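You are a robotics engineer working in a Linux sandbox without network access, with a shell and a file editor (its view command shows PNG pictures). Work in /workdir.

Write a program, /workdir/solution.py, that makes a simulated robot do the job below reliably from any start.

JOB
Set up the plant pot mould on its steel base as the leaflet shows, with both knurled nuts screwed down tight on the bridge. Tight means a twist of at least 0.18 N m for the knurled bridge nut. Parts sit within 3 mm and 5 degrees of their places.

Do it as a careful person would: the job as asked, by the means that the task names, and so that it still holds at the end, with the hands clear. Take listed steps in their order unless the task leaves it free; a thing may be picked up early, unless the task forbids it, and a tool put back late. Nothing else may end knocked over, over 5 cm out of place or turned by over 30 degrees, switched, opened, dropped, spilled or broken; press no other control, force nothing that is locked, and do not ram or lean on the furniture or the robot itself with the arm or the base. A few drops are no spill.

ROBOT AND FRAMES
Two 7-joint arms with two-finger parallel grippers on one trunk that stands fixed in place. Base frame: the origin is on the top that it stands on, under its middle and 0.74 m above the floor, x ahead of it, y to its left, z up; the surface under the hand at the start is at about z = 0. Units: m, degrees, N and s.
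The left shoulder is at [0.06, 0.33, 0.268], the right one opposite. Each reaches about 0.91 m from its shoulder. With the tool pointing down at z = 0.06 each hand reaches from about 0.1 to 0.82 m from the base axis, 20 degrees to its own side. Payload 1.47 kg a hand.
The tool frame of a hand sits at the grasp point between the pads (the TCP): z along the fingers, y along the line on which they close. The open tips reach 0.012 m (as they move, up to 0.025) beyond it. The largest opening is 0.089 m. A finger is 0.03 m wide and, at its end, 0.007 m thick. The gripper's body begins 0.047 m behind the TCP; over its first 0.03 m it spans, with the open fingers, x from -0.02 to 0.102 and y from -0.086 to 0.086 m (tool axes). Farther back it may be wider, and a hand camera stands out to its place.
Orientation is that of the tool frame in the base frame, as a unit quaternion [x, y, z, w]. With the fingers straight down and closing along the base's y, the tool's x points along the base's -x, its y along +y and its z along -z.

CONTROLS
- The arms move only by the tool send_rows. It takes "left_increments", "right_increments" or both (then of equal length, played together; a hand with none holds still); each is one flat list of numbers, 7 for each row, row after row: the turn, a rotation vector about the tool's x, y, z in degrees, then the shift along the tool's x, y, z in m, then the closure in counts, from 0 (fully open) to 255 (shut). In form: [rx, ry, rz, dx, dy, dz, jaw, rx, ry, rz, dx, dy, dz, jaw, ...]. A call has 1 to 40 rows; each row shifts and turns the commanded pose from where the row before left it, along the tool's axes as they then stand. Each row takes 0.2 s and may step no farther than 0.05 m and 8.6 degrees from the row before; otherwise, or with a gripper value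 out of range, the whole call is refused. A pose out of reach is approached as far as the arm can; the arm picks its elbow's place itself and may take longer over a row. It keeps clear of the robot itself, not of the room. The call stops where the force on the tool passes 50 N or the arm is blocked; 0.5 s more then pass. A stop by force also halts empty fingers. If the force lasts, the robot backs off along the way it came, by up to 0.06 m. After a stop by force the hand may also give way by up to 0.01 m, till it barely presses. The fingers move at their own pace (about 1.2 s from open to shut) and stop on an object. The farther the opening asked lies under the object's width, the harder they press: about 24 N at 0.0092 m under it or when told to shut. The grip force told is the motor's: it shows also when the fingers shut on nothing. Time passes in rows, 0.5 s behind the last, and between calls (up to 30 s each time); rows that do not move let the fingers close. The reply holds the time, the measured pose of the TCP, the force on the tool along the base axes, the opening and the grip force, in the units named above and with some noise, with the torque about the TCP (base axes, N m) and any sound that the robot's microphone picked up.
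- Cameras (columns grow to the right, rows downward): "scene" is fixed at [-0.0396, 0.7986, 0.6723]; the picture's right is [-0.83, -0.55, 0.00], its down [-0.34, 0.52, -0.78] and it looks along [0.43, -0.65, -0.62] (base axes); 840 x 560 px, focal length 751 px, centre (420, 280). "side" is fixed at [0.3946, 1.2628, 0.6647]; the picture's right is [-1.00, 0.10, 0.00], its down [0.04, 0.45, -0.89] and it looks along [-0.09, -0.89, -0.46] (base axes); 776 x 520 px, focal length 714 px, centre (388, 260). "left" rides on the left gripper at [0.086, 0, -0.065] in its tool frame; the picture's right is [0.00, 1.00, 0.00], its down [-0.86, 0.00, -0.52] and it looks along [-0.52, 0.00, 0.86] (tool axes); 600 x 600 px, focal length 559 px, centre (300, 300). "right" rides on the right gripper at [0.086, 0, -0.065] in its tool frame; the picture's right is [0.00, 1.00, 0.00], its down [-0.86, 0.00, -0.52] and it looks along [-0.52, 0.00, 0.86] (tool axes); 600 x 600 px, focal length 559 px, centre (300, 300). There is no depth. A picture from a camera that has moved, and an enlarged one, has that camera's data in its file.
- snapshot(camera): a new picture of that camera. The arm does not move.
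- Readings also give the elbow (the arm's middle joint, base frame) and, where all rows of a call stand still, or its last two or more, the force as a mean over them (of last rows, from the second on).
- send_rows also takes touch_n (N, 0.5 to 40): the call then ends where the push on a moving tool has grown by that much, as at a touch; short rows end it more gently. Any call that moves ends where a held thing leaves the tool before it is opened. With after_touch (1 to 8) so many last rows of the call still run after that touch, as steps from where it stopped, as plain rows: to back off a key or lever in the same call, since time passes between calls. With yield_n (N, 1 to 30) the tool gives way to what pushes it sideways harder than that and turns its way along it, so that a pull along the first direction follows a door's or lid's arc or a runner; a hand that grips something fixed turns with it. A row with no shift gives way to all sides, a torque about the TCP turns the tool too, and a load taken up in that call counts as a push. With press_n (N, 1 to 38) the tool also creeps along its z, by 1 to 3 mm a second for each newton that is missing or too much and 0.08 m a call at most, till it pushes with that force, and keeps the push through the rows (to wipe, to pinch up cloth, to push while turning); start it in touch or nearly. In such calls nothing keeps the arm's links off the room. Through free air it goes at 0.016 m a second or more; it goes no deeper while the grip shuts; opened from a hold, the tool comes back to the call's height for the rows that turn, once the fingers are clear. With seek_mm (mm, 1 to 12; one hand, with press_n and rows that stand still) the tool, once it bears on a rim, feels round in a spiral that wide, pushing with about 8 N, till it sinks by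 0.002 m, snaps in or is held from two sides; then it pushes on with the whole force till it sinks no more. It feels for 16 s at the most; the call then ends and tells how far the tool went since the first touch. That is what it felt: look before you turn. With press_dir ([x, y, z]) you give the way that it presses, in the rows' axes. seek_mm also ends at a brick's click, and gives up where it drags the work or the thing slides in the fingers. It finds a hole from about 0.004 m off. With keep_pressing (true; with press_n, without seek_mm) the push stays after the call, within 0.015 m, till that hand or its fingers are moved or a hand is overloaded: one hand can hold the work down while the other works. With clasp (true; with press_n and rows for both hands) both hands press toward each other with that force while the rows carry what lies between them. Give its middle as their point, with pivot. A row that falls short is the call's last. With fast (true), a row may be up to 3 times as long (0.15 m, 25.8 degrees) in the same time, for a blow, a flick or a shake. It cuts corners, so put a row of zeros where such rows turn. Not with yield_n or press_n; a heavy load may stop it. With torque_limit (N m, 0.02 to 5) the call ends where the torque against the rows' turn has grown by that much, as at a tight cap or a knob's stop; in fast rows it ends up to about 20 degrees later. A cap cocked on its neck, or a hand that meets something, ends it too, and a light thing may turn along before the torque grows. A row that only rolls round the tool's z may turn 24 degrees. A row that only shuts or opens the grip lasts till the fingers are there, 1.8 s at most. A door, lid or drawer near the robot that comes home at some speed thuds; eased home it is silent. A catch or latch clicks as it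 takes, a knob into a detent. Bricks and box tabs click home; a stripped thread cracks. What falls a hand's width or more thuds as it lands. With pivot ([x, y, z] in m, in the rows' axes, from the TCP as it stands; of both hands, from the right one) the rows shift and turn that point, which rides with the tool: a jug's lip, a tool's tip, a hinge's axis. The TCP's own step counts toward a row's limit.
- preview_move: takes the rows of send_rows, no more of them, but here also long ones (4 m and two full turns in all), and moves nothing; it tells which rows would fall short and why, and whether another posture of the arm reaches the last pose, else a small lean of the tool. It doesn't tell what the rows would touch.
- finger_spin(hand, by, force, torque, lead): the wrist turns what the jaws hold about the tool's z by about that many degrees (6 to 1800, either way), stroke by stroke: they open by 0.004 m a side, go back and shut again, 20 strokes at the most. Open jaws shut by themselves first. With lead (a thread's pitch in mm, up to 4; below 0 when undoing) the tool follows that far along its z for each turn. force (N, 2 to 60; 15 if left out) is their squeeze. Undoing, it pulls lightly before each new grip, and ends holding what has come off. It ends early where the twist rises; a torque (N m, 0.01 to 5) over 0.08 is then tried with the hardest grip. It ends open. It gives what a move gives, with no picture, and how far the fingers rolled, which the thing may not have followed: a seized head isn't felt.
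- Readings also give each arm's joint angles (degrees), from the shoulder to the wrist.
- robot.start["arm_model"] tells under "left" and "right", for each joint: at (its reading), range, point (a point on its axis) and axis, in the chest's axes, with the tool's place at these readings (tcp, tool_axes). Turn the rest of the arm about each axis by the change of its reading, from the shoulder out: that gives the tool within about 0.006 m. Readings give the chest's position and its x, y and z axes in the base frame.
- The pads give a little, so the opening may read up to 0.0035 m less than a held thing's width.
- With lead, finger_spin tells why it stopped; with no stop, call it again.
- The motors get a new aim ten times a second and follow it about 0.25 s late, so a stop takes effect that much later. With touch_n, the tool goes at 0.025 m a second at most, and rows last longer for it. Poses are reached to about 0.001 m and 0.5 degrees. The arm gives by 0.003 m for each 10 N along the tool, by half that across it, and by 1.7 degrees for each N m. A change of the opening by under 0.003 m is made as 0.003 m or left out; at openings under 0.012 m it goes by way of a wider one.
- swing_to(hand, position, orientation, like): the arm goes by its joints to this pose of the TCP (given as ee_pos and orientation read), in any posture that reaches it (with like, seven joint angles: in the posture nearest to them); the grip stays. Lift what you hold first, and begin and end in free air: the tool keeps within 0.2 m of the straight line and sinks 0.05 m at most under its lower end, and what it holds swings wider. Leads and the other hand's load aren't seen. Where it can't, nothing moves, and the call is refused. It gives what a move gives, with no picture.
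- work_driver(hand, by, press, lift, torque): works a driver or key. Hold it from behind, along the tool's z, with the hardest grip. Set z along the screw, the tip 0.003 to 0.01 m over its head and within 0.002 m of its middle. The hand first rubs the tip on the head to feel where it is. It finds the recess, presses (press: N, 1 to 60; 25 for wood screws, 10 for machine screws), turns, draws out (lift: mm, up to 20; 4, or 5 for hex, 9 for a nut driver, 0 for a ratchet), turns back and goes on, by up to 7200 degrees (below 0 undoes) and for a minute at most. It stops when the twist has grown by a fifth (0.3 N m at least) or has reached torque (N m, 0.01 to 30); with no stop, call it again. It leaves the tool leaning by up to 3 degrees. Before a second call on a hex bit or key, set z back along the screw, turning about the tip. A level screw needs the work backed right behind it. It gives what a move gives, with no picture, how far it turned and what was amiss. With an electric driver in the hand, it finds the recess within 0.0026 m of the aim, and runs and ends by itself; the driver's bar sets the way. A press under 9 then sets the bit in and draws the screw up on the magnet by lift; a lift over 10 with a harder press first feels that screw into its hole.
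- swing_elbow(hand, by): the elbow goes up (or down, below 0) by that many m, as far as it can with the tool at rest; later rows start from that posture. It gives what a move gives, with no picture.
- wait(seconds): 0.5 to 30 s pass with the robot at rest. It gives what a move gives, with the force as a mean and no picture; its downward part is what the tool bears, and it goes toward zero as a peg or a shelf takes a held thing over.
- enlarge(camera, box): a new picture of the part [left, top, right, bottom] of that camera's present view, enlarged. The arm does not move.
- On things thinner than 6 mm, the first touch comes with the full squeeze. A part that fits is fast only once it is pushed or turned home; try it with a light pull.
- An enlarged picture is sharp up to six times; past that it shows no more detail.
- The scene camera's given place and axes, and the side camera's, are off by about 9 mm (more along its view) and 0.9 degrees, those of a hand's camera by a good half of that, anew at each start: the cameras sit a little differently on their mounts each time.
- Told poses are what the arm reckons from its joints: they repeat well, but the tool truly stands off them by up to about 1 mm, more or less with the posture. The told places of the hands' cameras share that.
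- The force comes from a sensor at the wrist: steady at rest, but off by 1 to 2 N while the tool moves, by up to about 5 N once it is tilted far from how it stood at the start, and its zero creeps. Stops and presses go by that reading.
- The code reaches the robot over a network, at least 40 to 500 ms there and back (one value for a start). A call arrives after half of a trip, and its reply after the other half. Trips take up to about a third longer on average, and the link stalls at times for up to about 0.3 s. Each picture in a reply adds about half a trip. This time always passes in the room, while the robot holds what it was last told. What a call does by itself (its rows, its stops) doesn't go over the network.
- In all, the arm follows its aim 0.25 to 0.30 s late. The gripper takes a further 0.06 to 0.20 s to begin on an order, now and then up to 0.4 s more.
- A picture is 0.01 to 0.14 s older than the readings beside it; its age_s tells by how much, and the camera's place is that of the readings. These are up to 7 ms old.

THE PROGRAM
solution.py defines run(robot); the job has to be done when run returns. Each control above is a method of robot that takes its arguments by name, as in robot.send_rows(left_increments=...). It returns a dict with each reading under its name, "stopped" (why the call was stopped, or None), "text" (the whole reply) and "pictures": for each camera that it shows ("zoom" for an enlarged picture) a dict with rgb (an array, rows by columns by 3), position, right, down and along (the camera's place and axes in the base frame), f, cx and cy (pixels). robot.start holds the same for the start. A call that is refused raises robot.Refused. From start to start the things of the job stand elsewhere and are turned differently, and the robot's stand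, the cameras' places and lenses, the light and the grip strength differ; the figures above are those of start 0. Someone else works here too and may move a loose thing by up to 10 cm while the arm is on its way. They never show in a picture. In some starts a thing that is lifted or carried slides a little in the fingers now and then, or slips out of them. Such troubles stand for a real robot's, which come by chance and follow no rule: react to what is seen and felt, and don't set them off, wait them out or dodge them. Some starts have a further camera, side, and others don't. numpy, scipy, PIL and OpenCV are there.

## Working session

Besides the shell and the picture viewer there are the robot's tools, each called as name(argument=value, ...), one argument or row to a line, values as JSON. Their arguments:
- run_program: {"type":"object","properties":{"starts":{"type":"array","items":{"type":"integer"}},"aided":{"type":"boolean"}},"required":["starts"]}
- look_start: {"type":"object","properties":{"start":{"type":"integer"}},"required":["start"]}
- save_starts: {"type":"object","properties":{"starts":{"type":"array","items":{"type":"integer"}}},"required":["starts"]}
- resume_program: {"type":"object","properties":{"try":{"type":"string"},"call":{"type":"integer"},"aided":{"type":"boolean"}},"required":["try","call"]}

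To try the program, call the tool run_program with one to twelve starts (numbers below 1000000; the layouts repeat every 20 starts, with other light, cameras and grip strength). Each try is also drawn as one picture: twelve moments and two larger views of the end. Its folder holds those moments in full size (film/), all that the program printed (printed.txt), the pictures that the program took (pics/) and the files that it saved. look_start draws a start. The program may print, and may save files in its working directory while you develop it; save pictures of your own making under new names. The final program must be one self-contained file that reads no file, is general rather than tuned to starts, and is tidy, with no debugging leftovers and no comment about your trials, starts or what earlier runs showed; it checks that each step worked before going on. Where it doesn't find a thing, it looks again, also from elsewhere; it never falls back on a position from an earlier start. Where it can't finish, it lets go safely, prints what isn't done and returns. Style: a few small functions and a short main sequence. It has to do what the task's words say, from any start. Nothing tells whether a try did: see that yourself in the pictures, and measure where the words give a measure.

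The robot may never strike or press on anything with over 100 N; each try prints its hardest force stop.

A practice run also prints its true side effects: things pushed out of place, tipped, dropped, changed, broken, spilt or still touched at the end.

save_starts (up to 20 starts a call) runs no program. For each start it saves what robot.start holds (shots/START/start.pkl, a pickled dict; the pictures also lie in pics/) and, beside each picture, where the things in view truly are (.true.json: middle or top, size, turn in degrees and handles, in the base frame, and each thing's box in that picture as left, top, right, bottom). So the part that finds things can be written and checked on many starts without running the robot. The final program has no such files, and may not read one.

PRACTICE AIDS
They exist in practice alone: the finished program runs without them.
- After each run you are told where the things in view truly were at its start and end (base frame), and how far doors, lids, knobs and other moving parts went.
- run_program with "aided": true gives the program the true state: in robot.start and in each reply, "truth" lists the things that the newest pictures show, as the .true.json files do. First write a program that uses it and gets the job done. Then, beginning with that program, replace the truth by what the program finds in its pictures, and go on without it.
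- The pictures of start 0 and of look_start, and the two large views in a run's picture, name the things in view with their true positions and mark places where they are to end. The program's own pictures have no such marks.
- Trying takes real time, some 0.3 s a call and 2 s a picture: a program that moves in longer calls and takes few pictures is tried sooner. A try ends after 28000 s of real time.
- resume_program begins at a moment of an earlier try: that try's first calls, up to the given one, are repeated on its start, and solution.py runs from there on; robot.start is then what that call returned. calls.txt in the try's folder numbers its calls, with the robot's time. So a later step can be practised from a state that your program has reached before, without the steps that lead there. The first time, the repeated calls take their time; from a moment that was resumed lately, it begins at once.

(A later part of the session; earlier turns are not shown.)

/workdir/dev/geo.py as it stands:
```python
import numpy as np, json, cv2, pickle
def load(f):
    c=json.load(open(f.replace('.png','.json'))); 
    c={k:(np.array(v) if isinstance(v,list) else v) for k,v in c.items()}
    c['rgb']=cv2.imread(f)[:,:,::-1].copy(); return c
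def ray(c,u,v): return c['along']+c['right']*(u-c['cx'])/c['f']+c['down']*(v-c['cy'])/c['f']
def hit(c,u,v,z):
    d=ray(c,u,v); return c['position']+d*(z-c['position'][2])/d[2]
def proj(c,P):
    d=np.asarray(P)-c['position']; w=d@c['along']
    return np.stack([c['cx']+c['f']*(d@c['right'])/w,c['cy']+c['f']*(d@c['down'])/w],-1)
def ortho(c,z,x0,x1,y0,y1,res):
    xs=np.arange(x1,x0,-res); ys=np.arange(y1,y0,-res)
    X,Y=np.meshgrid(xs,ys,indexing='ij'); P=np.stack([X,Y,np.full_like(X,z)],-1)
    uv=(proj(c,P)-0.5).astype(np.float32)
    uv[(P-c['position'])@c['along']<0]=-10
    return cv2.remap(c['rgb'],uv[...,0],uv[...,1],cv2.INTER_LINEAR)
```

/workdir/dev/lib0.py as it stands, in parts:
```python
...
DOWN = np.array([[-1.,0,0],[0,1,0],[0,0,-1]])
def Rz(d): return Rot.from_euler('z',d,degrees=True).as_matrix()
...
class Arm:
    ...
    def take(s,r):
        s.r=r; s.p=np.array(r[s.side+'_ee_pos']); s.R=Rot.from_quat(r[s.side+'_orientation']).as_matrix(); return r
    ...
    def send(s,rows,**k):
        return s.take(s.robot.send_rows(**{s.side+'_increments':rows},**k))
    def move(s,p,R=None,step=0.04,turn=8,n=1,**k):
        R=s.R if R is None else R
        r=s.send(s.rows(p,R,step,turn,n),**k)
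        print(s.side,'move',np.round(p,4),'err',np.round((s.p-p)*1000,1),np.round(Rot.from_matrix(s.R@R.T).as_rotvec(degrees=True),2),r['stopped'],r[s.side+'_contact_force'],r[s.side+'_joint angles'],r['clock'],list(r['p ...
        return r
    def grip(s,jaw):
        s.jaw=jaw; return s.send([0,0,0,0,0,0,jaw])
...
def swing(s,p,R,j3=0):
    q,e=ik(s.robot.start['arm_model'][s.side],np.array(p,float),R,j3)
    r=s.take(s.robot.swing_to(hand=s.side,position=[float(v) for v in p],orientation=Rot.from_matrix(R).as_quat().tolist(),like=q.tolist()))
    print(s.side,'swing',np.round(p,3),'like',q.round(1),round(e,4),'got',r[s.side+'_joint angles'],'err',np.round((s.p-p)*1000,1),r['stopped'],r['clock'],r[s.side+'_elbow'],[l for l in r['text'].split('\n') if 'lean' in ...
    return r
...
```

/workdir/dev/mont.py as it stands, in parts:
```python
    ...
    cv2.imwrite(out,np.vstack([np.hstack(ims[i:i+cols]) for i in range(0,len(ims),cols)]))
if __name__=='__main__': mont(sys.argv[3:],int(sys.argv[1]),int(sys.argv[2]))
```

View /workdir/dev/a.png

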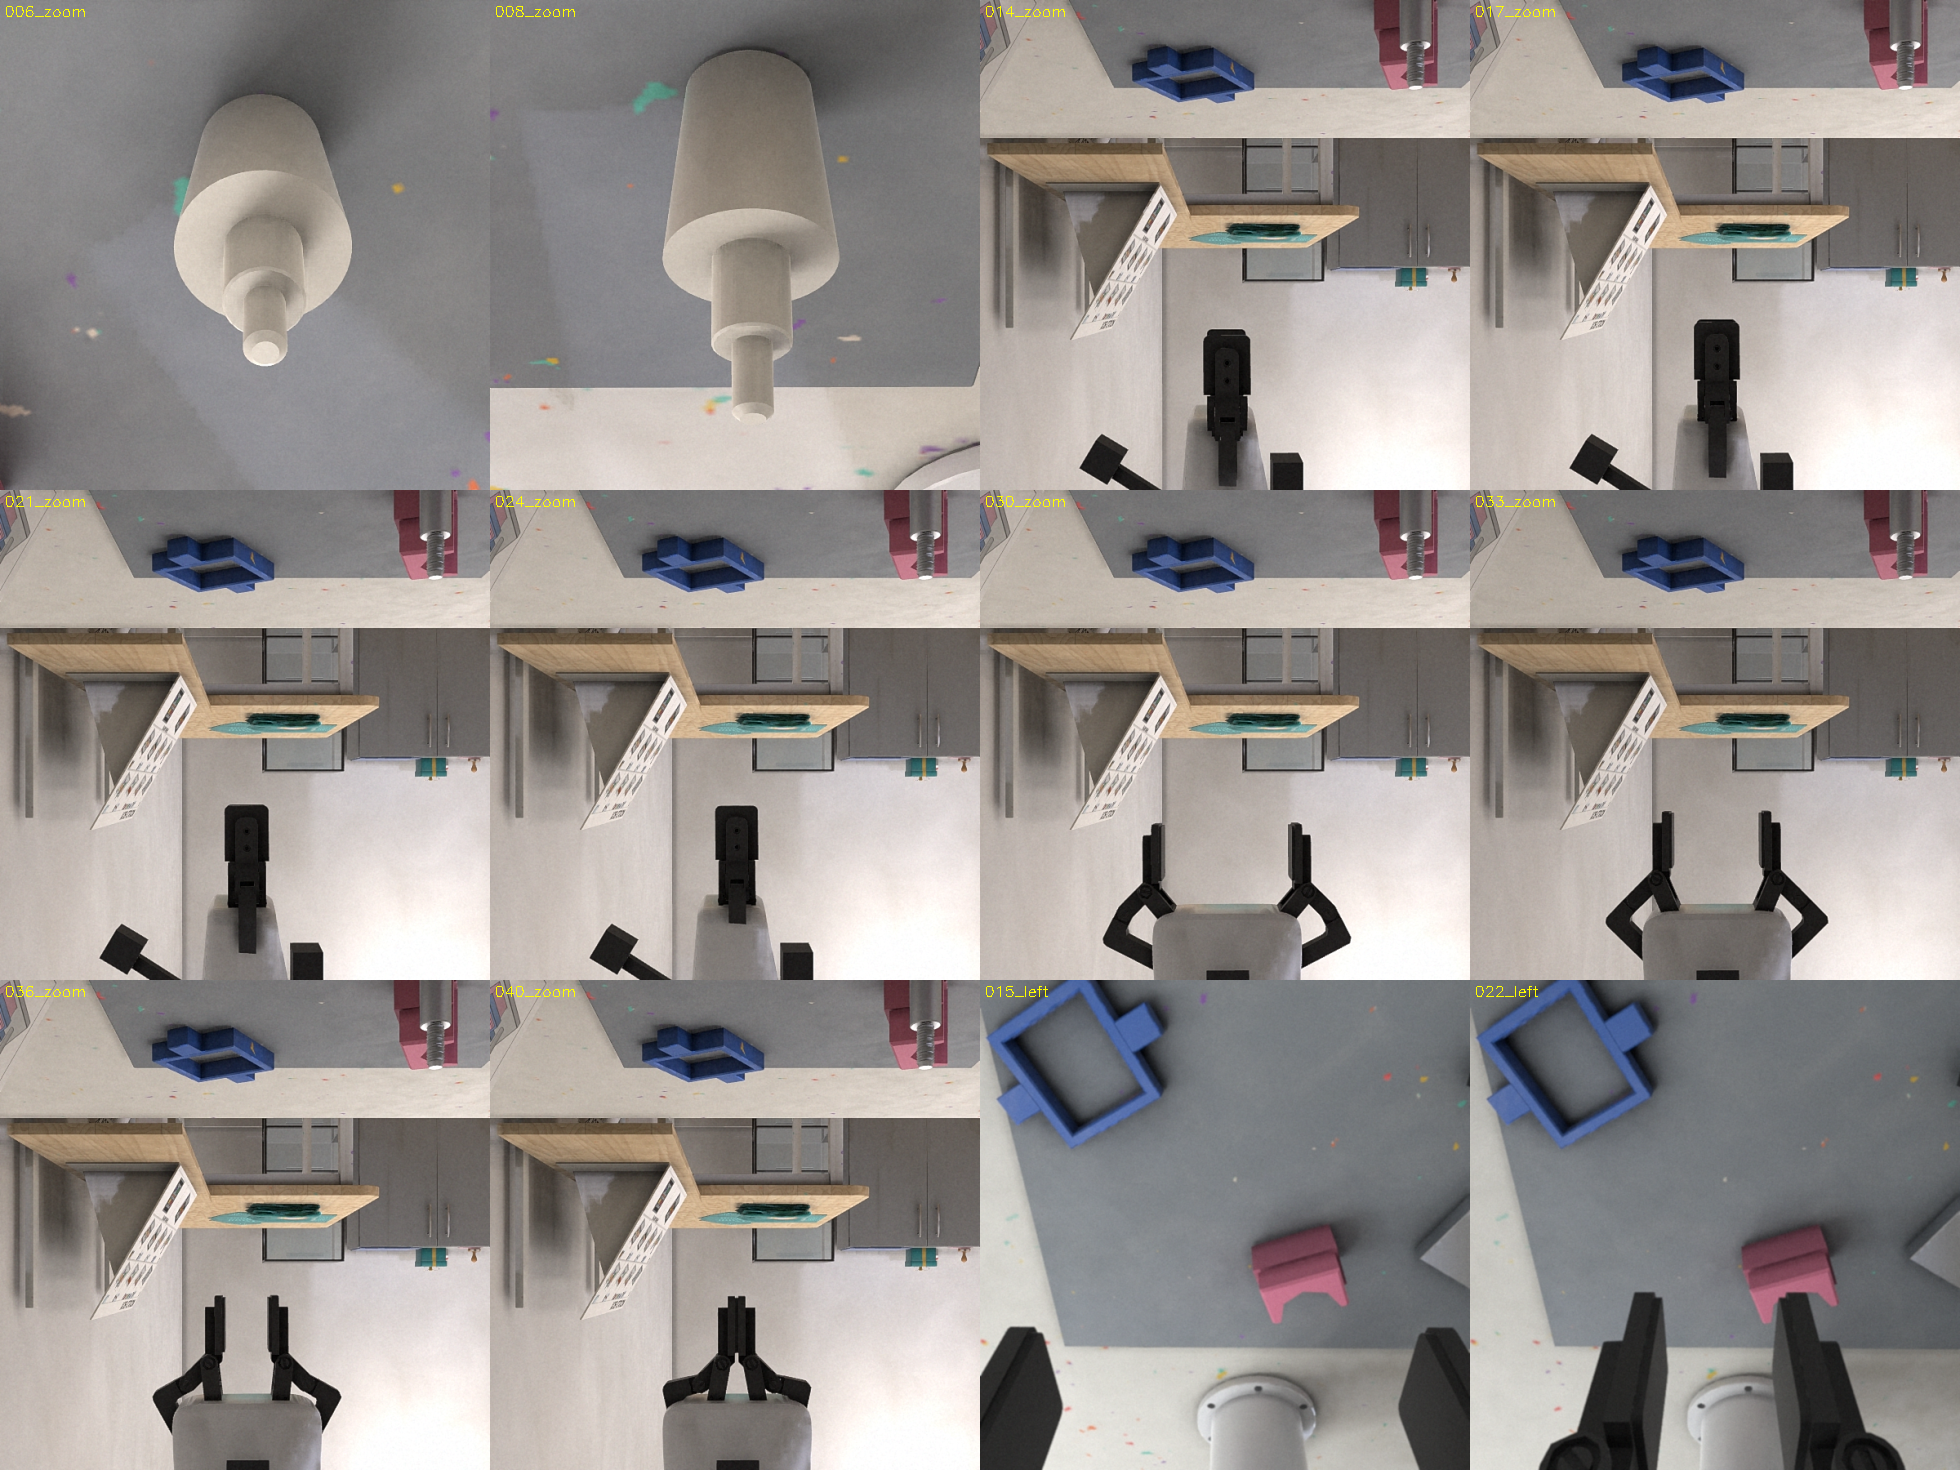

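```bash
cd /workdir; cat > dev/v1.py <<'EOF'
import numpy as np, cv2, json
from scipy.spatial import ConvexHull
from scipy.spatial.transform import Rotation
MM=0.001
def pose(p=(0,0,0),rot=(0,0,0)):
    T=np.eye(4); T[:3,:3]=Rotation.from_rotvec(rot,degrees=True).as_matrix(); T[:3,3]=p; return T
def apply(T,P): return P@T[:3,:3].T+T[:3,3]
inv=np.linalg.inv
def rect(x0,x1,y0,y1,z): return [(x0,y0,z),(x1,y0,z),(x1,y1,z),(x0,y1,z)]
def circle(x,z,r,n=16):
    a=np.arange(n)*2*np.pi/n; return np.c_[x+r*np.cos(a),r*np.sin(a),np.full(n,z)]
class Shape:
    def __init__(s): s.solids=[]; s.P=np.zeros((0,3)); s.T=np.zeros((0,3)); s.cones=[]; s.tag=[]; s.k=0
    def solid(s,*pts): s.solids.append(np.unique(ConvexHull(np.vstack(pts)*MM).equations.round(6),axis=0))
    def add(s,P,T): s.P=np.r_[s.P,P*MM]; s.T=np.r_[s.T,T]
    def line(s,pts,closed=True,n=12):
        pts=np.array(pts,float)
        for a,b in list(zip(pts,np.roll(pts,-1,0)))[:None if closed else -1]:
            t=(np.arange(n)+1)/(n+1); s.add(a+np.outer(t,b-a),np.tile((b-a)/np.linalg.norm(b-a),(n,1)))
    def ring(s,x,z,r,n=20): s.add(circle(x,z,r,n),np.roll(circle(0,0,1,n),-n//4,0))
    def cone(s,x,z0,r0,z1,r1): s.solid(circle(x,z0,r0),circle(x,z1,r1)); s.cones.append(np.array([x,z0,r0,z1,r1])*MM)
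    def edges(s,eye):
        P,T=[s.P],[s.T]
        for x,z0,r0,z1,r1 in s.cones:
            d=eye[:2]-(x,0); k=(r1-r0)/(z1-z0); t=np.linspace(.15,.85,8)[:,None]
            c=np.clip((r0+k*(eye[2]-z0))/np.linalg.norm(d),-1,1)
            for a in np.arctan2(d[1],d[0])+np.array([1,-1])*np.arccos(c):
                lo=np.array([x+r0*np.cos(a),r0*np.sin(a),z0]); hi=np.array([x+r1*np.cos(a),r1*np.sin(a),z1])
                P.append(lo+t*(hi-lo)); T.append(np.tile((hi-lo)/np.linalg.norm(hi-lo),(len(t),1)))
        return np.vstack(P),np.vstack(T)
    def hides(s,P,eye,grow):
        out=np.zeros(len(P),bool); D=eye-P
        for E in s.solids:
            gap=P@E[:,:3].T+E[:,3]-grow; rate=D@E[:,:3].T; t=-gap/np.where(abs(rate)<1e-9,1e-9,rate)
            out|=np.where(rate<=-1e-9,t,0).max(1).clip(0)<np.where(rate>-1e-9,t,1).min(1).clip(None,1)
        return out
class View:
    def __init__(s,pic):
        s.told=np.eye(4); R=np.c_[pic['right'],pic['down'],pic['along']]; s.told[:3,:3]=Rotation.from_matrix(R).as_matrix(); s.told[:3,3]=pic['position']
        s.f=pic['f']; s.c=np.array([pic['cx'],pic['cy']])-0.5; s.rgb=pic['rgb']
        s.img=cv2.GaussianBlur(np.log(s.rgb.astype(np.float32)+25),(0,0),1.0)
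    def px(s,Pc): return Pc[:,:2]/Pc[:,2:]*s.f+s.c
def search(v,uv,n,reach):
    d=np.arange(-reach-1.5,reach+1.6,0.5); t=n[:,::-1]*(1,-1); prof=0
    for k in (-3,-1.5,0,1.5,3):
        q=(uv[:,None]+k*t[:,None]+d[None,:,None]*n[:,None]).astype(np.float32)
        prof=prof+cv2.remap(v.img,q[...,0],q[...,1],cv2.INTER_CUBIC,borderMode=cv2.BORDER_REPLICATE)/5
    g=np.linalg.norm(prof[:,2:]-prof[:,:-2],axis=2); d=d[2:-2]
    a,b,c=g[:,:-2],g[:,1:-1],g[:,2:]
    val=((b>a)&(b>=c))*b/(b+0.05)*np.exp(-(d/reach)**2)
    i=val.argmax(1); r=np.arange(len(i)); a,b,c=a[r,i],b[r,i],c[r,i]
    return d[i]+0.25*(a-c)/np.minimum(a-2*b+c,-1e-9)*(val[r,i]>0), b*(val[r,i]>0)
EOF
cat > dev/dims.py <<'EOF'
import sys; sys.path.insert(0,'/workdir/dev')
from v1 import *
from geo import load
from scipy.optimize import least_squares
def base(d):
    s=Shape(); H=d['H']; a,b,c=d['px'],d['py'],d['ch']
    s.line(rect(-d['L'],d['L'],-d['W'],d['W'],H),n=30); s.line(rect(-100,100,-52,52,0),n=30)
    s.line(rect(-a-c,a+c,-b-c,b+c,H)); s.line(rect(-a,a,-b,b,H-d['cz']))
    s.solid(rect(-100,100,-52,52,0),rect(-100,100,-52,52,d['floor']))
    for k in (1,-1):
        s.solid(rect(k*(a+c),k*99.5,-51.5,51.5,H),rect(k*a,k*100,-52,52,H-c),rect(k*a,k*100,-52,52,0)); s.solid(rect(-99.5,99.5,k*(b+c),k*51.5,H),rect(-100,100,k*b,k*52,H-c),rect(-100,100,k*b,k*52,0))
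        x=k*d['post']; s.cone(x,H,d['pr'],d['ph']-.5,d['pr']); s.ring(x,d['ph'],d['pr2']); s.cone(x,d['ph'],d['sr'],106.5,d['sr']); s.ring(x,108,d['st']); s.ring(x,H,d['pr']); s.ring(x,d['ph'],d['sr'])
    s.cone(0,d['floor'],d['r1'],d['h1']-.5,d['r1']); s.ring(0,d['floor'],d['r1']); s.cone(0,d['h1'],d['r2'],d['h2']-1,d['r2']); s.ring(0,d['h2'],d['r3']); s.ring(0,d['h1'],d['r4'])
    return s
BASE=dict(H=12,L=100,W=52,px=32.4,py=36.4,ch=2,cz=2,floor=8,post=75,pr=7,pr2=6.5,ph=86,sr=4,st=3,r1=5,h1=20,r2=3,h2=30,r3=2,r4=4.5)
def half(d):
    s=Shape(); a,b,c,h,r,z=d['a'],d['b'],d['c'],d['step'],d['r'],56
    q=r*.7071; u=lambda a,b,z:[(a,0,z),(a,b,z),(-a,b,z),(-a,0,z)]
    s.line(u(32,36,0)); s.line(u(d['A'],d['B'],h),False); s.line(u(a,b,z-d['cz']),False)
    s.line(u(a-c,b-c,z)+[(-r,0,z),(-q,q,z),(0,r,z),(q,q,z),(r,0,z)],n=6)
    for k in (1,-1):
        for y in (0,1): s.line([(k*32,36*y,0),(k*32,36*y,h)],False,6); s.line([(k*a,b*y,h),(k*a,b*y,z-c)],False,6)
    s.solid(u(32,36,0),u(32,36,h)); s.solid(u(a,b,h),u(a,b,z-c),u(a-c,b-c,z))
    return s
HALF=dict(a=30,b=34,c=2,cz=2,step=34,r=23,A=32,B=36)
def collar(d):
    s=Shape(); X,Y,x,y,w=d['X'],d['Y'],d['x'],d['y'],d['w']
    s.line(rect(-X,X,-Y,Y,16)); s.line(rect(-X,X,-Y,Y,0)); s.line(rect(-x,x,-y,y,16)); s.line(rect(-d['xb'],d['xb'],-d['yb'],d['yb'],d['zb']))
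    for k in (1,-1):
        for z in (d['t0'],d['t1']): s.line([(k*X,w,z),(k*58,w,z),(k*58,-w,z),(k*X,-w,z)],False,6)
        s.solid(rect(k*X,k*58,-w,w,d['t0']),rect(k*X,k*58,-w,w,d['t1']))
        s.solid(rect(k*X,k*x,-Y,Y,0),rect(k*X,k*x,-Y,Y,16)); s.solid(rect(-X,X,k*y,k*Y,0),rect(-X,X,k*y,k*Y,16))
    return s
COLLAR=dict(X=37,Y=41,x=31,y=35,w=10,t0=0,t1=14,xb=31,yb=35,zb=0)
def bridge(d):
    s=Shape(); s.line(rect(-92,92,-d['w'],d['w'],d['h']),n=30); s.line(rect(-92,92,-12,12,0),n=30); s.solid(rect(-92,92,-12,12,0),rect(-92,92,-12,12,11.3))
    for x in (-1,0,1): s.ring(x*d['x'],12,d['R']); s.ring(x*d['x'],12-d['dz'],d['r'])
    s.solids=[]; s.solid(rect(-92,92,-12,12,0),rect(-92,92,-12,12,9))
    return s
BRIDGE=dict(w=12,h=11.5,x=75,R=6.5,r=4.5,dz=2)
def core(d):
    s=Shape(); s.cone(0,0,d['r0'],d['h1'],18); s.ring(0,0,d['r0'],40); s.ring(0,d['h1'],18,40); s.cone(0,d['h1'],d['r2'],d['h2']-1,d['r2']); s.ring(0,d['h2']-1,d['r2']); s.ring(0,d['h1'],d['r2']); s.ring(0,d['h2'],d['r3']); s.cone(0,d['h2'],d['r3'],80.5,d['r3']); s.ring(0,82,d['r4'])
    return s
CORE=dict(r0=14,h1=44,r2=8,h2=64,r3=4,r4=2.7)
def nut(d):
    s=Shape(); s.ring(0,14,d['R'],40); s.ring(0,d['z0'],d['R0'],40); s.ring(0,14,d['r1']); s.ring(0,13.3,d['r']); s.cone(0,0,13.7,13,13.7); return s
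NUT=dict(R=13,R0=13.8,z0=0.5,r1=4.8,r=4)
def V(run,*ns): return [View(load(f'/workdir/runs/{run}_start0/pics/{n:03d}_zoom.png')) for n in ns]
def fitall(groups,fix,free,fitcam=True,reaches=(25,16,10,6,4,3,3)):
    # groups: [model, dims, pose, views]; every view also gets a small shift of its own
    shifts={id(v):np.zeros(3) for g in groups for v in g[3]}
    for it,reach in enumerate(reaches):
        obs=[]
        for m,d,T,views in groups:
            s=m(d)
            for v in views:
                C=inv(pose(shifts[id(v)])@v.told@fix)@T; eye=inv(C)[:3,3]; P,Tn=s.edges(eye)
                uv=v.px(apply(C,P)); t=v.px(apply(C,P+1e-4*Tn))-uv; t/=np.linalg.norm(t,axis=1)[:,None]; n=t[:,::-1]*(1,-1)
                ok=~s.hides(P,eye,-0.0003)&(uv>6).all(1)&(uv<np.array(v.rgb.shape[1::-1])-6).all(1)
                sc=v.f/np.linalg.norm(eye)*MM
                off,g=search(v,uv,n,max(3,round(reach*sc/5))); ok&=g>0.012
                obs.append((ok,uv+n*off[:,None],n,sc,np.minimum(g/0.06,1)))
        keys=[(i,k) for i,g in enumerate(groups) for k in g[1]] if free and it>=2 else []
        nv=len(shifts)
        def unpack(x):
            F=fix@pose(x[:3]*MM,x[3:6]*.1) if fitcam else fix
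            Ts=[g[2]@pose(x[6+6*i:9+6*i]*MM,x[9+6*i:12+6*i]*.1) for i,g in enumerate(groups)]; o=6+6*len(groups)
            sh={k:shifts[k]+x[o+3*j:o+3*j+3]*MM for j,k in enumerate(shifts)}; o+=3*nv
            ds=[dict(g[1]) for g in groups]
            for (i,k),dx in zip(keys,x[o:]): ds[i][k]+=dx
            return F,Ts,sh,ds
        cache={}
        def res(x):
            F,Ts,sh,ds=unpack(x); out=[]; j=0
            for g,T,d in zip(groups,Ts,ds):
                key=(g[0],tuple(d.values()))
                if key not in cache: cache[key]=g[0](d)
                s=cache[key]
                for v in g[3]:
                    ok,q,n,sc,w=obs[j]; j+=1; C=inv(pose(sh[id(v)])@v.told@F)@T
                    out.append((((v.px(apply(C,s.edges(inv(C)[:3,3])[0]))-q)*n).sum(1)/sc*np.sqrt(w))[ok]); out.append(sh[id(v)]/MM*.3)
                out.append(T[2,:2]*200)
            return np.r_[np.concatenate(out),x*.03]
        r=least_squares(res,np.zeros(6+6*len(groups)+3*nv+len(keys)),loss='cauchy',f_scale=max(.15,reach/20),max_nfev=8,diff_step=None)
        fix,Ts,shifts,ds=unpack(r.x)
        for g,T,d in zip(groups,Ts,ds): g[1]=d; g[2]=T
    print('fix',(fix[:3,3]/MM).round(2),Rotation.from_matrix(fix[:3,:3]).as_rotvec(degrees=True).round(2),'median res',np.median(abs(r.fun)))
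    ims=[]
    for m,d,T,views in groups:
        print(m.__name__,(T[:3,3]/MM).round(2),Rotation.from_matrix(T[:3,:3]).as_euler('xyz',degrees=True).round(2),{k:round(float(x),2) for k,x in d.items()}); print('   shifts',[(shifts[id(v)]/MM).round(1).tolist() for v in views])
        s=m(d)
        for v in views:
            C=inv(pose(shifts[id(v)])@v.told@fix)@T; eye=inv(C)[:3,3]; P,_=s.edges(eye); im=v.rgb[:,:,::-1].copy()
            for u in v.px(apply(C,P[~s.hides(P,eye,-.0003)])): cv2.circle(im,(int(u[0]*16),int(u[1]*16)),20,(0,255,0),-1,cv2.LINE_AA,4)
            ims.append(cv2.resize(im,(600,600)))
    return fix,ims
def show(ims,cols=4,k=.8):
    while len(ims)%cols: ims.append(ims[0]*0)
    cv2.imwrite('/workdir/dev/a.png',cv2.resize(np.vstack([np.hstack(ims[i:i+cols]) for i in range(0,len(ims),cols)]),None,fx=k,fy=k,interpolation=cv2.INTER_AREA))
if __name__=='__main__':
    hp=lambda x,y,a: pose((x,y,.009),(0,0,a))@pose((0,-.018,0))
    G=[[base,BASE,pose((.275,.098,.009),(0,0,58)),V('003',3,10,17)],[bridge,BRIDGE,pose((.429,.116,.019),(0,0,-90)),V('003',24,30)],[collar,COLLAR,pose((.428,.457,.009),(0,0,-61)),V('003',37,44)],[half,HALF,hp(.279,.306,-70),V('003',48,51)]]
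    fix,ims=fitall(G,np.eye(4),False)
    G[0][3]+=V('003',4,5,6,11,12,13,18,19,20); G[1][3]+=V('003',25,26,27,31,32,33)
    fix,ims=fitall(G,fix,True,reaches=(10,8,8,6,4,3,3)); np.save('/workdir/dev/fixL.npy',fix)
    show([ims[i] for i in (1,6,7,9,17,20,21,23)])
EOF
time python3 dev/dims.py
```

```text
fix [-2.08 -2.13 -5.49] [-0.11 -0.11 -0.2 ] median res 0.16062494345001876
base [274.77  97.96  10.95] [-0.07  0.06 58.21] {'H': 12.0, 'L': 100.0, 'W': 52.0, 'px': 32.4, 'py': 36.4, 'ch': 2.0, 'cz': 2.0, 'floor': 8.0, 'post': 75.0, 'pr': 7.0, 'pr2': 6.5, 'ph': 86.0, 'sr': 4.0, 'st': 3.0, 'r1': 5.0, 'h1': 20.0, 'r2': 3.0, 'h2': 30.0, 'r3': 2.0, 'r4': 4.5}
   shifts [[-0.2, -0.1, 0.0], [-0.1, 0.2, 0.6], [0.6, -0.0, -0.5]]
bridge [428.99 115.61  17.98] [-9.100e-01  2.000e-02 -8.997e+01] {'w': 12.0, 'h': 11.5, 'x': 75.0, 'R': 6.5, 'r': 4.5, 'dz': 2.0}
   shifts [[-0.0, -0.0, -0.2], [0.0, 0.0, 0.2]]
collar [427.9  456.12   8.94] [ -1.09   1.02 -60.68] {'X': 37.0, 'Y': 41.0, 'x': 31.0, 'y': 35.0, 'w': 10.0, 't0': 0.0, 't1': 14.0, 'xb': 31.0, 'yb': 35.0, 'zb': 0.0}
   shifts [[-0.2, -0.4, 1.2], [0.2, 0.4, -0.2]]
half [259.87 299.93   4.58] [ -2.13   0.91 -70.04] {'a': 30.0, 'b': 34.0, 'c': 2.0, 'cz': 2.0, 'step': 34.0, 'r': 23.0, 'A': 32.0, 'B': 36.0}
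   shifts [[0.8, -0.1, 1.6], [-0.3, 3.1, -0.2]]
fix [-2.06 -2.4  -5.82] [-0.04 -0.15 -0.26] median res 0.07544228471313424
base [274.2   97.87   8.46] [-0.    0.08 58.27] {'H': 13.15, 'L': 100.39, 'W': 52.33, 'px': 32.77, 'py': 36.77, 'ch': 2.08, 'cz': 1.55, 'floor': 7.93, 'post': 75.42, 'pr': 6.96, 'pr2': 6.54, 'ph': 87.45, 'sr': 4.03, 'st': 3.18, 'r1': 5.05, 'h1': 19.89, 'r2': 3.0, 'h2': 29.86, 'r3': 1.7, 'r4': 4.51}
   shifts [[-0.1, -0.5, 0.1], [-0.9, 0.4, 0.8], [0.3, -0.1, -0.4], [-0.1, -0.6, -0.1], [0.1, -0.2, 0.0], [0.0, -0.2, 1.1], [-0.8, 0.4, 0.5], [0.1, 0.2, -0.0], [-0.4, -0.3, 0.1], [0.3, 0.3, -0.4], [0.3, 0.5, -0.1], [0.1, -0.0, -0.1]]
bridge [428.2  115.44  19.09] [-6.00e-01  5.00e-02 -8.99e+01] {'w': 12.02, 'h': 10.75, 'x': 74.92, 'R': 6.61, 'r': 4.54, 'dz': 2.3}
   shifts [[-0.2, -0.0, -0.1], [0.0, 0.1, 0.7], [-0.2, -0.3, -0.1], [-0.2, -0.1, -0.4], [-0.2, 0.3, -1.4], [0.4, -0.1, 0.2], [0.5, 0.1, -0.1], [0.2, 0.1, 0.4]]
collar [427.67 456.13   8.46] [ -0.69   0.08 -60.77] {'X': 36.9, 'Y': 40.81, 'x': 30.62, 'y': 34.82, 'w': 10.09, 't0': 0.71, 't1': 14.93, 'xb': 31.4, 'yb': 34.8, 'zb': -0.35}
   shifts [[0.0, -0.5, -0.8], [-0.0, 0.5, 0.3]]
half [261.04 300.75   4.85] [ 2.000e-02  2.300e-01 -6.991e+01] {'a': 29.07, 'b': 33.25, 'c': 1.81, 'cz': -0.89, 'step': 36.01, 'r': 23.08, 'A': 32.1, 'B': 34.64}
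   shifts [[-0.1, 0.3, -0.5], [0.1, -0.3, 0.5]]
real	0m50.162s
user	1m4.474s
sys	0m0.311s
```

View /workdir/dev/a.png

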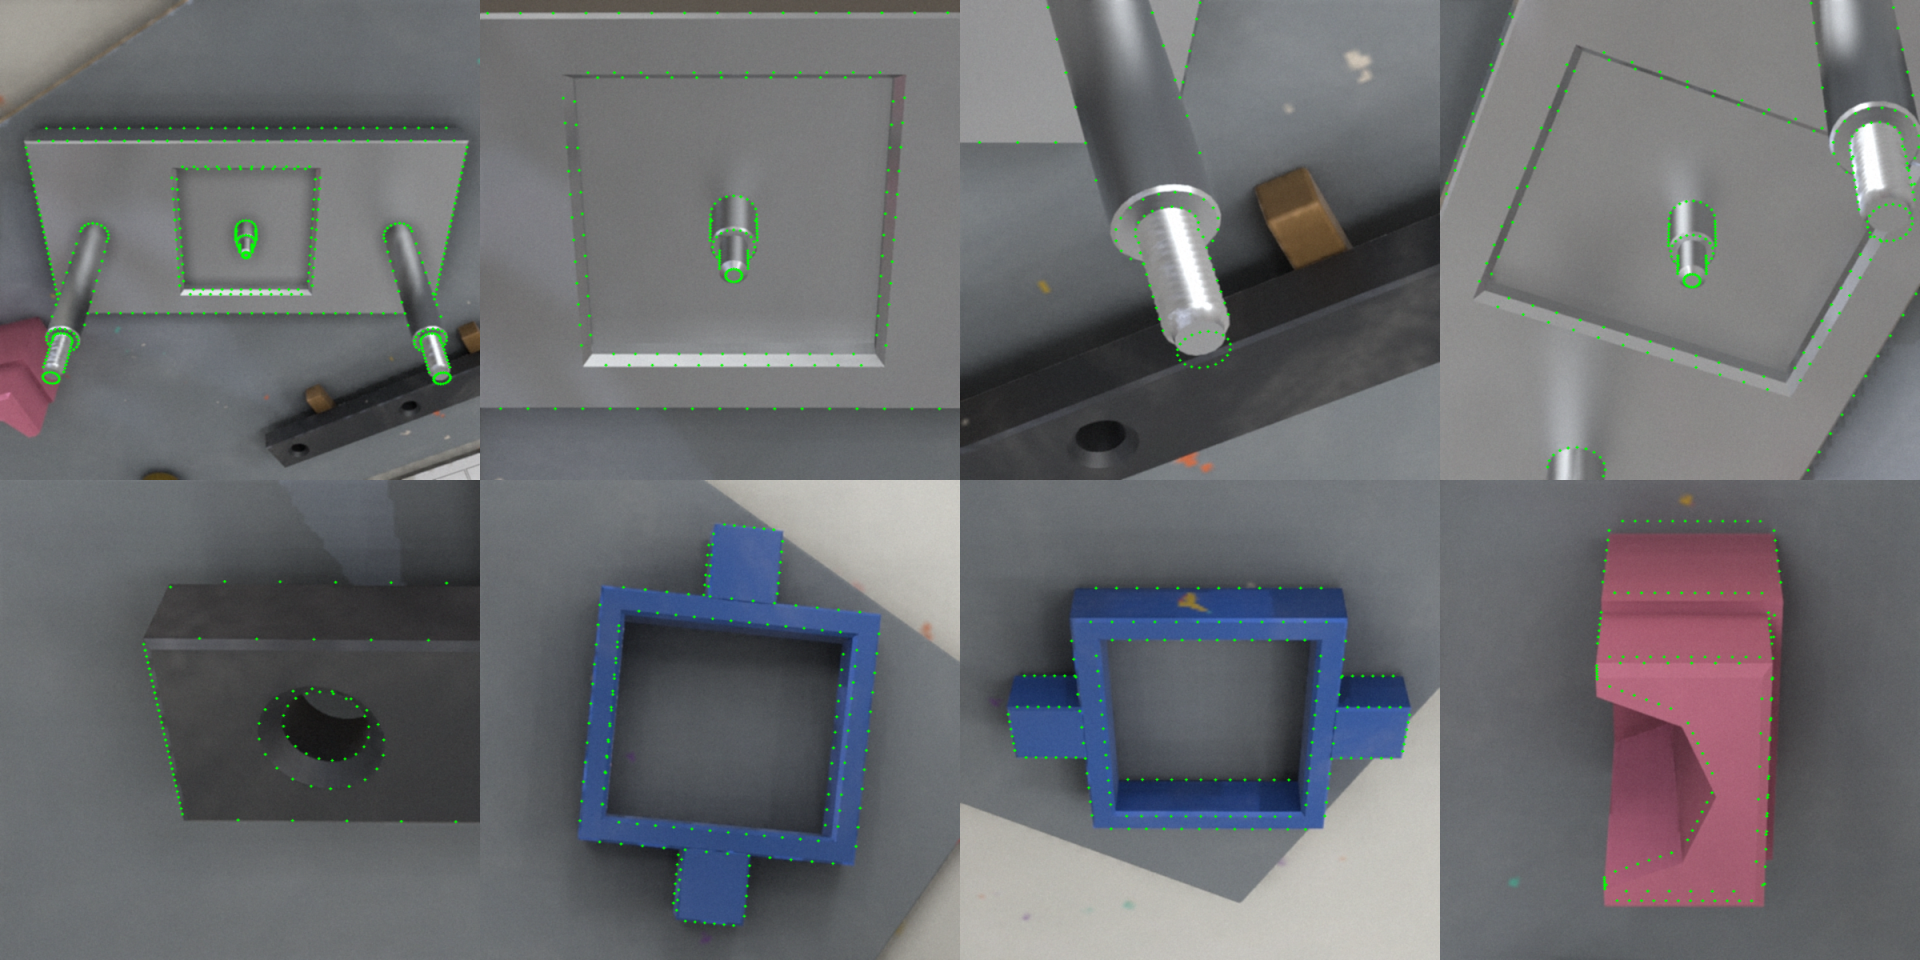

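```bash
cd /workdir; python3 - <<'EOF'
import re
s=open('dev/dims.py').read()
s=s.replace("out.append(T[2,:2]*200)","out.append(T[2,:2]*600); out.append([(T[2,3]/MM-(19 if g[0] is bridge else 9))*.2]*100)")
s=s.replace("106.5,d['sr']); s.ring(x,108,d['st'])","d['top']-1.5,d['sr']); s.ring(x,d['top'],d['st'])").replace("BASE=dict(H=12,","BASE=dict(top=106.3,H=12.5,")
s=s.replace("HALF=dict(a=30,b=34,c=2,cz=2,step=34,r=23,A=32,B=36)","HALF=dict(a=29.5,b=33.5,c=2,cz=2,step=33,r=23,A=32,B=36)")
s=s[:s.index("if __name__")]
open('dev/dims.py','w').write(s)
EOF
cat > dev/dims2.py <<'EOF'
from dims import *
hp=lambda x,y,a: pose((x,y,.009),(0,0,a))@pose((0,-.018,0))
G=[[base,BASE,pose((.2745,.098,.009),(0,0,58.25)),V('003',3,10,17,4,5,6,11,12,13,18,19,20)],[bridge,BRIDGE,pose((.4285,.1155,.019),(0,0,-90)),V('003',24,30,25,26,27,31,32,33)],[collar,COLLAR,pose((.428,.456,.009),(0,0,-60.75)),V('003',37,44)],[half,HALF,hp(.2785,.3062,-70),V('003',48,51)]]
fix,ims=fitall(G,np.load('/workdir/dev/fixL.npy'),True,reaches=(8,6,6,6,4,3,3,3))
out=[ims[i] for i in (7,22,23)]
G=[[nut,NUT,pose((.435,-.072,.009)),V('003',61,64)],[half,HALF,hp(.279,-.074,75),V('003',68,71,75)],[core,CORE,pose((.311,-.212,.009)),V('004',6,8)]]
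fix,ims=fitall(G,np.eye(4),False,reaches=(40,30,25,16,10,6))
fix,ims=fitall(G,fix,True,reaches=(16,16,16,12,10,6,4,3,3))
show(out+ims,5,.65)
EOF
cd dev; python3 dims2.py | grep -v shifts
```

```text
fix [-1.72 -2.94 -5.36] [-0.16 -0.19 -0.18] median res 0.05982268615369101
base [274.39  98.06   9.03] [1.000e-02 4.000e-02 5.821e+01] {'top': 105.33, 'H': 13.36, 'L': 99.9, 'W': 52.06, 'px': 32.67, 'py': 36.64, 'ch': 2.0, 'cz': 1.91, 'floor': 7.74, 'post': 75.31, 'pr': 6.96, 'pr2': 6.56, 'ph': 86.78, 'sr': 4.02, 'st': 2.99, 'r1': 5.04, 'h1': 19.78, 'r2': 2.99, 'h2': 29.59, 'r3': 1.7, 'r4': 4.51}
bridge [428.51 115.58  18.99] [-0.000e+00  4.000e-02 -8.998e+01] {'w': 11.97, 'h': 10.77, 'x': 74.93, 'R': 6.6, 'r': 4.53, 'dz': 2.29}
collar [427.99 456.3    8.99] [-3.800e-01  1.000e-02 -6.089e+01] {'X': 36.9, 'Y': 40.74, 'x': 30.61, 'y': 34.77, 'w': 10.08, 't0': 0.66, 't1': 14.93, 'xb': 31.51, 'yb': 34.93, 'zb': -0.62}
half [261.67 299.75   9.  ] [ -0.    -0.54 -69.96] {'a': 28.89, 'b': 33.04, 'c': 2.02, 'cz': 2.25, 'step': 32.11, 'r': 22.75, 'A': 31.16, 'B': 36.19}
fix [-5.39 -3.13 -6.74] [-0.01 -0.26  0.38] median res 0.07031937116755893
nut [431.54 -78.98   9.  ] [ 0.    0.59 -0.19] {'R': 13.0, 'R0': 13.8, 'z0': 0.5, 'r1': 4.8, 'r': 4.0}
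half [298.6  -84.93   8.97] [1.00e-02 1.00e-02 7.43e+01] {'a': 29.5, 'b': 33.5, 'c': 2.0, 'cz': 2.0, 'step': 33.0, 'r': 23.0, 'A': 32.0, 'B': 36.0}
core [ 316.97 -209.14    9.02] [ 0.01 -0.   -0.08] {'r0': 14.0, 'h1': 44.0, 'r2': 8.0, 'h2': 64.0, 'r3': 4.0, 'r4': 2.7}
fix [-2.75  6.47 -1.64] [ 0.81  0.25 -0.09] median res 0.023606282774585364
nut [434.33 -71.51   8.99] [ 0.    1.33 -0.27] {'R': 13.95, 'R0': 14.47, 'z0': 4.9, 'r1': 4.14, 'r': 4.09}
half [294.6  -78.26   9.01] [ 0.    0.   74.91] {'a': 28.84, 'b': 32.89, 'c': 0.16, 'cz': 1.76, 'step': 29.57, 'r': 22.69, 'A': 30.87, 'B': 36.2}
core [ 307.41 -213.09    9.  ] [ 0.    0.17 -0.18] {'r0': 14.14, 'h1': 45.18, 'r2': 8.0, 'h2': 65.91, 'r3': 4.02, 'r4': 2.68}
```

View /workdir/dev/a.png

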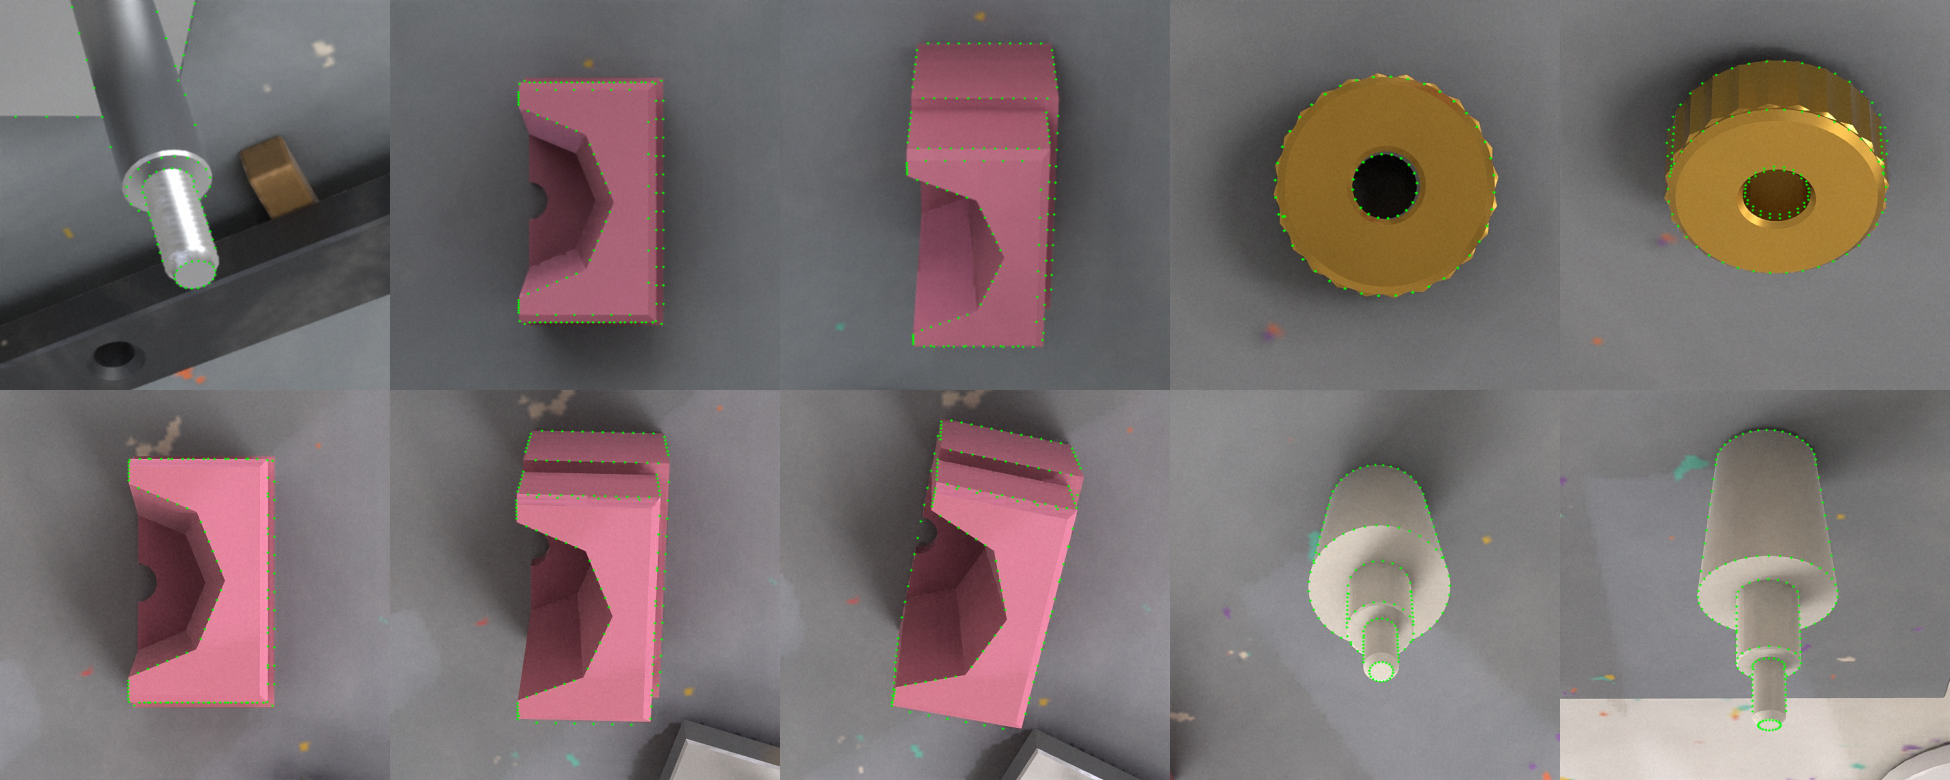

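```bash
cd /workdir; cat dev/lib0.py > solution.py; cat >> solution.py <<'EOF'
def jaw(g): return int(round(255*(1-g/0.0888)))
def tip(g): return 0.012-0.0425+np.sqrt(0.055**2-(g/2-0.0095)**2)
def things(r,name): return [t for t in r['truth'] if name in t['name']]
def brief(r,side): print('   ',[l for l in r['text'].split('\n') if not l.startswith(('left','right','chest','clock')) or 'joints allow' in l and l.startswith(side)],r[side+'_ee_pos'],r[side+'_contact_force'],r[side+'_wrist_torque'],r[side+'_finger_gap'],r[side+'_gripper_force'],r[side+'_joint angles'][6],r['clock'])
def run(robot):
    L=Arm(robot,'left'); A=Arm(robot,'right')
    b=things(robot.start,'base')[0]; c=np.array(b['centre'])
    L.swing([0.30,0.62,0.28],Rz(-90)@DOWN)
    R=Rz(135+90)@DOWN
    A.swing([c[0],c[1],0.2],R); A.grip(jaw(0.028))
    A.move([c[0],c[1],0.06],R)
    A.move([c[0],c[1],0.021+tip(0.01)],R,step=0.01,touch_n=6); robot.snapshot(camera='right')
    brief(A.grip(255),'right')
    for i in range(5):
        r=A.move(A.p+[0.003,-0.02,0],R,step=0.005); brief(r,'right')
    print(things(robot.snapshot(camera='scene'),'base'))
    for i in range(3):
        r=A.move(A.p+[0.015,0,0],R,step=0.005); brief(r,'right')
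    A.grip(jaw(0.028)); A.move(A.p+[0,0,0.16])
    b=things(robot.snapshot(camera='scene'),'base')[0]; print(b); c=np.array(b['centre'])
    n=np.array(things(robot.start,'nut')[1]['centre']); R=Rz(180)@DOWN
    n=[np.array(t['centre']) for t in things(robot.start,'nut') if t['centre'][1]<0][0]
    A.swing([n[0],n[1],0.2],R); A.grip(jaw(0.044)); A.move([n[0],n[1],0.06],R); A.move([n[0],n[1],0.012+tip(0.028)],R,step=0.01,touch_n=6)
    robot.snapshot(camera='right'); brief(A.grip(255),'right'); robot.snapshot(camera='right')
    A.move([n[0],n[1],0.2],R)
    s=c-Rz(b['yaw'])@[0.075,0,0]
    A.swing([s[0],s[1],0.2],R); A.move([s[0],s[1],0.155],R); robot.snapshot(camera='right')
    brief(A.move([s[0],s[1],0.12],R,step=0.002,touch_n=2),'right'); robot.snapshot(camera='right')
    brief(A.send([0,0,0,0,0,0,255]*5,press_n=4,seek_mm=3),'right'); robot.snapshot(camera='right')
    for i in range(3):
        r=A.take(robot.finger_spin(hand='right',by=360*(i+1),force=15,torque=0.25,lead=1.25)); brief(r,'right'); A.jaw=jaw(A.r['right_finger_gap'])
        print(things(robot.snapshot(camera='right'),'nut'))
    A.move(A.p+[0,0,0.06])
EOF
```

```text
(no output)
```

run_program(
  starts=[18],
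  aided=true,
)

```text
start 18: the program crashed; ended at 5 s after 2 calls; force stops 0; side effects: none; picture: runs/005_start18/film.png
truly, at the start (base frame, m): steel mould base middle [0.179, 0.242, 0.061], turned 91.0 degrees; silicone mould half middle [0.279, 0.306, 0.037], turned -70.0 degrees; silicone mould half middle [0.279, -0.074, 0.037], turned 75.0 degrees; clamping collar middle [0.449, 0.367, 0.017], turned -64.0 degrees; pot core middle [0.329, -0.185, 0.05], turned -142.0 degrees; core bridge middle [0.429, 0.116, 0.025], turned -90.0 degrees; knurled bridge nut middle [0.378, -0.027, 0.016], turned 126.0 degrees; knurled bridge nut middle [0.333, 0.026, 0.016], turned 178.0 degrees; pot mould work board middle [0.339, 0.116, 0.01], turned -90.0 degrees; pot mould leaflet middle [0.637, 0.08, 0.133], turned -90.0 degrees
truly, at the end (base frame, m): steel mould base middle [0.179, 0.242, 0.061], turned 91.0 degrees; silicone mould half middle [0.279, 0.306, 0.037], turned -70.0 degrees; silicone mould half middle [0.279, -0.074, 0.037], turned 75.0 degrees; clamping collar middle [0.449, 0.367, 0.017], turned -64.0 degrees; pot core middle [0.329, -0.185, 0.05], turned -142.0 degrees; core bridge middle [0.429, 0.116, 0.025], turned -90.0 degrees; knurled bridge nut middle [0.378, -0.027, 0.016], turned 126.0 degrees; knurled bridge nut middle [0.333, 0.026, 0.016], turned 178.0 degrees; pot mould leaflet middle [0.637, 0.08, 0.133], turned -90.0 degrees; pot mould work board middle [0.339, 0.116, 0.01], turned -90.0 degrees
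left swing [0.3  0.62 0.28] like [-50.4 -19.6   0.  128.1   0.   71.6  39.6] 0.0 got [-48.6, -19.7, -1.6, 128.1, -0.5, 71.5, 40.2] err [ 0.1 -0.1  0.1] None 4.3 [0.0261, 0.2939, 0.5621] []
Traceback (most recent call last):
  File "solution.py", line 70, in run
    A.swing([c[0],c[1],0.2],R); A.grip(jaw(0.028))
    ~~~~~~~^^^^^^^^^^^^^^^^^^^
  File "solution.py", line 53, in swing
    r=s.take(s.robot.swing_to(hand=s.side,position=[float(v) for v in p],orientation=Rot.from_matrix(R).as_quat().tolist(),like=q.tolist()))
             ~~~~~~~~~~~~~~~~^^^^^^^^^^^^^^^^^^^^^^^^^^^^^^^^^^^^^^^^^^^^^^^^^^^^^^^^^^^^^^^^^^^^^^^^^^^^^^^^^^^^^^^^^^^^^^^^^^^^^^^^^^^^^^
Refused: it found no way there; nothing moved
```

```bash
cd /workdir; python3 - <<'EOF'
s=open('solution.py').read()
a=s.index("    R=Rz(135+90)@DOWN"); b=s.index("    for i in range(5):")
s=s[:a]+'''    R=Rz(180)@DOWN
    A.swing([0.3,0.1,0.2],R); A.grip(jaw(0.028))
    robot.snapshot(camera='scene'); robot.snapshot(camera='side')
    def probe(p,yaw):
        rows=A.rows(np.array([0.3,0.1,0.2]),Rz(yaw)@DOWN,1,400); P,Q=A.p,A.R; A.R=Rz(yaw)@DOWN
        rows+=A.rows(np.array(p),A.R,1,400); A.p,A.R=P,Q
        t=robot.preview_move(right_increments=rows)['text']; print(p,yaw,t[:330].replace(chr(10),' | '))
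    for az in (50,0,110):
        L.swing(np.array([0.06,0.33,0.3])+Rz(az)@[0.38,0,0],Rz(az+180)@DOWN)
        for p in ([0.179,0.242,0.06],[0.179,0.317,0.14],[0.19,0.275,0.14]):
            for yaw in (180,140): probe(p,yaw)
    c=c-[0,0.075,0]
    A.move([c[0],c[1],0.2],R)
    A.move([c[0],c[1],0.065+tip(0.014)],R,step=0.01,touch_n=6); robot.snapshot(camera='right')
    brief(A.grip(255),'right')
'''+s[b:]
open('solution.py','w').write(s)
EOF
```

```text
(no output)
```

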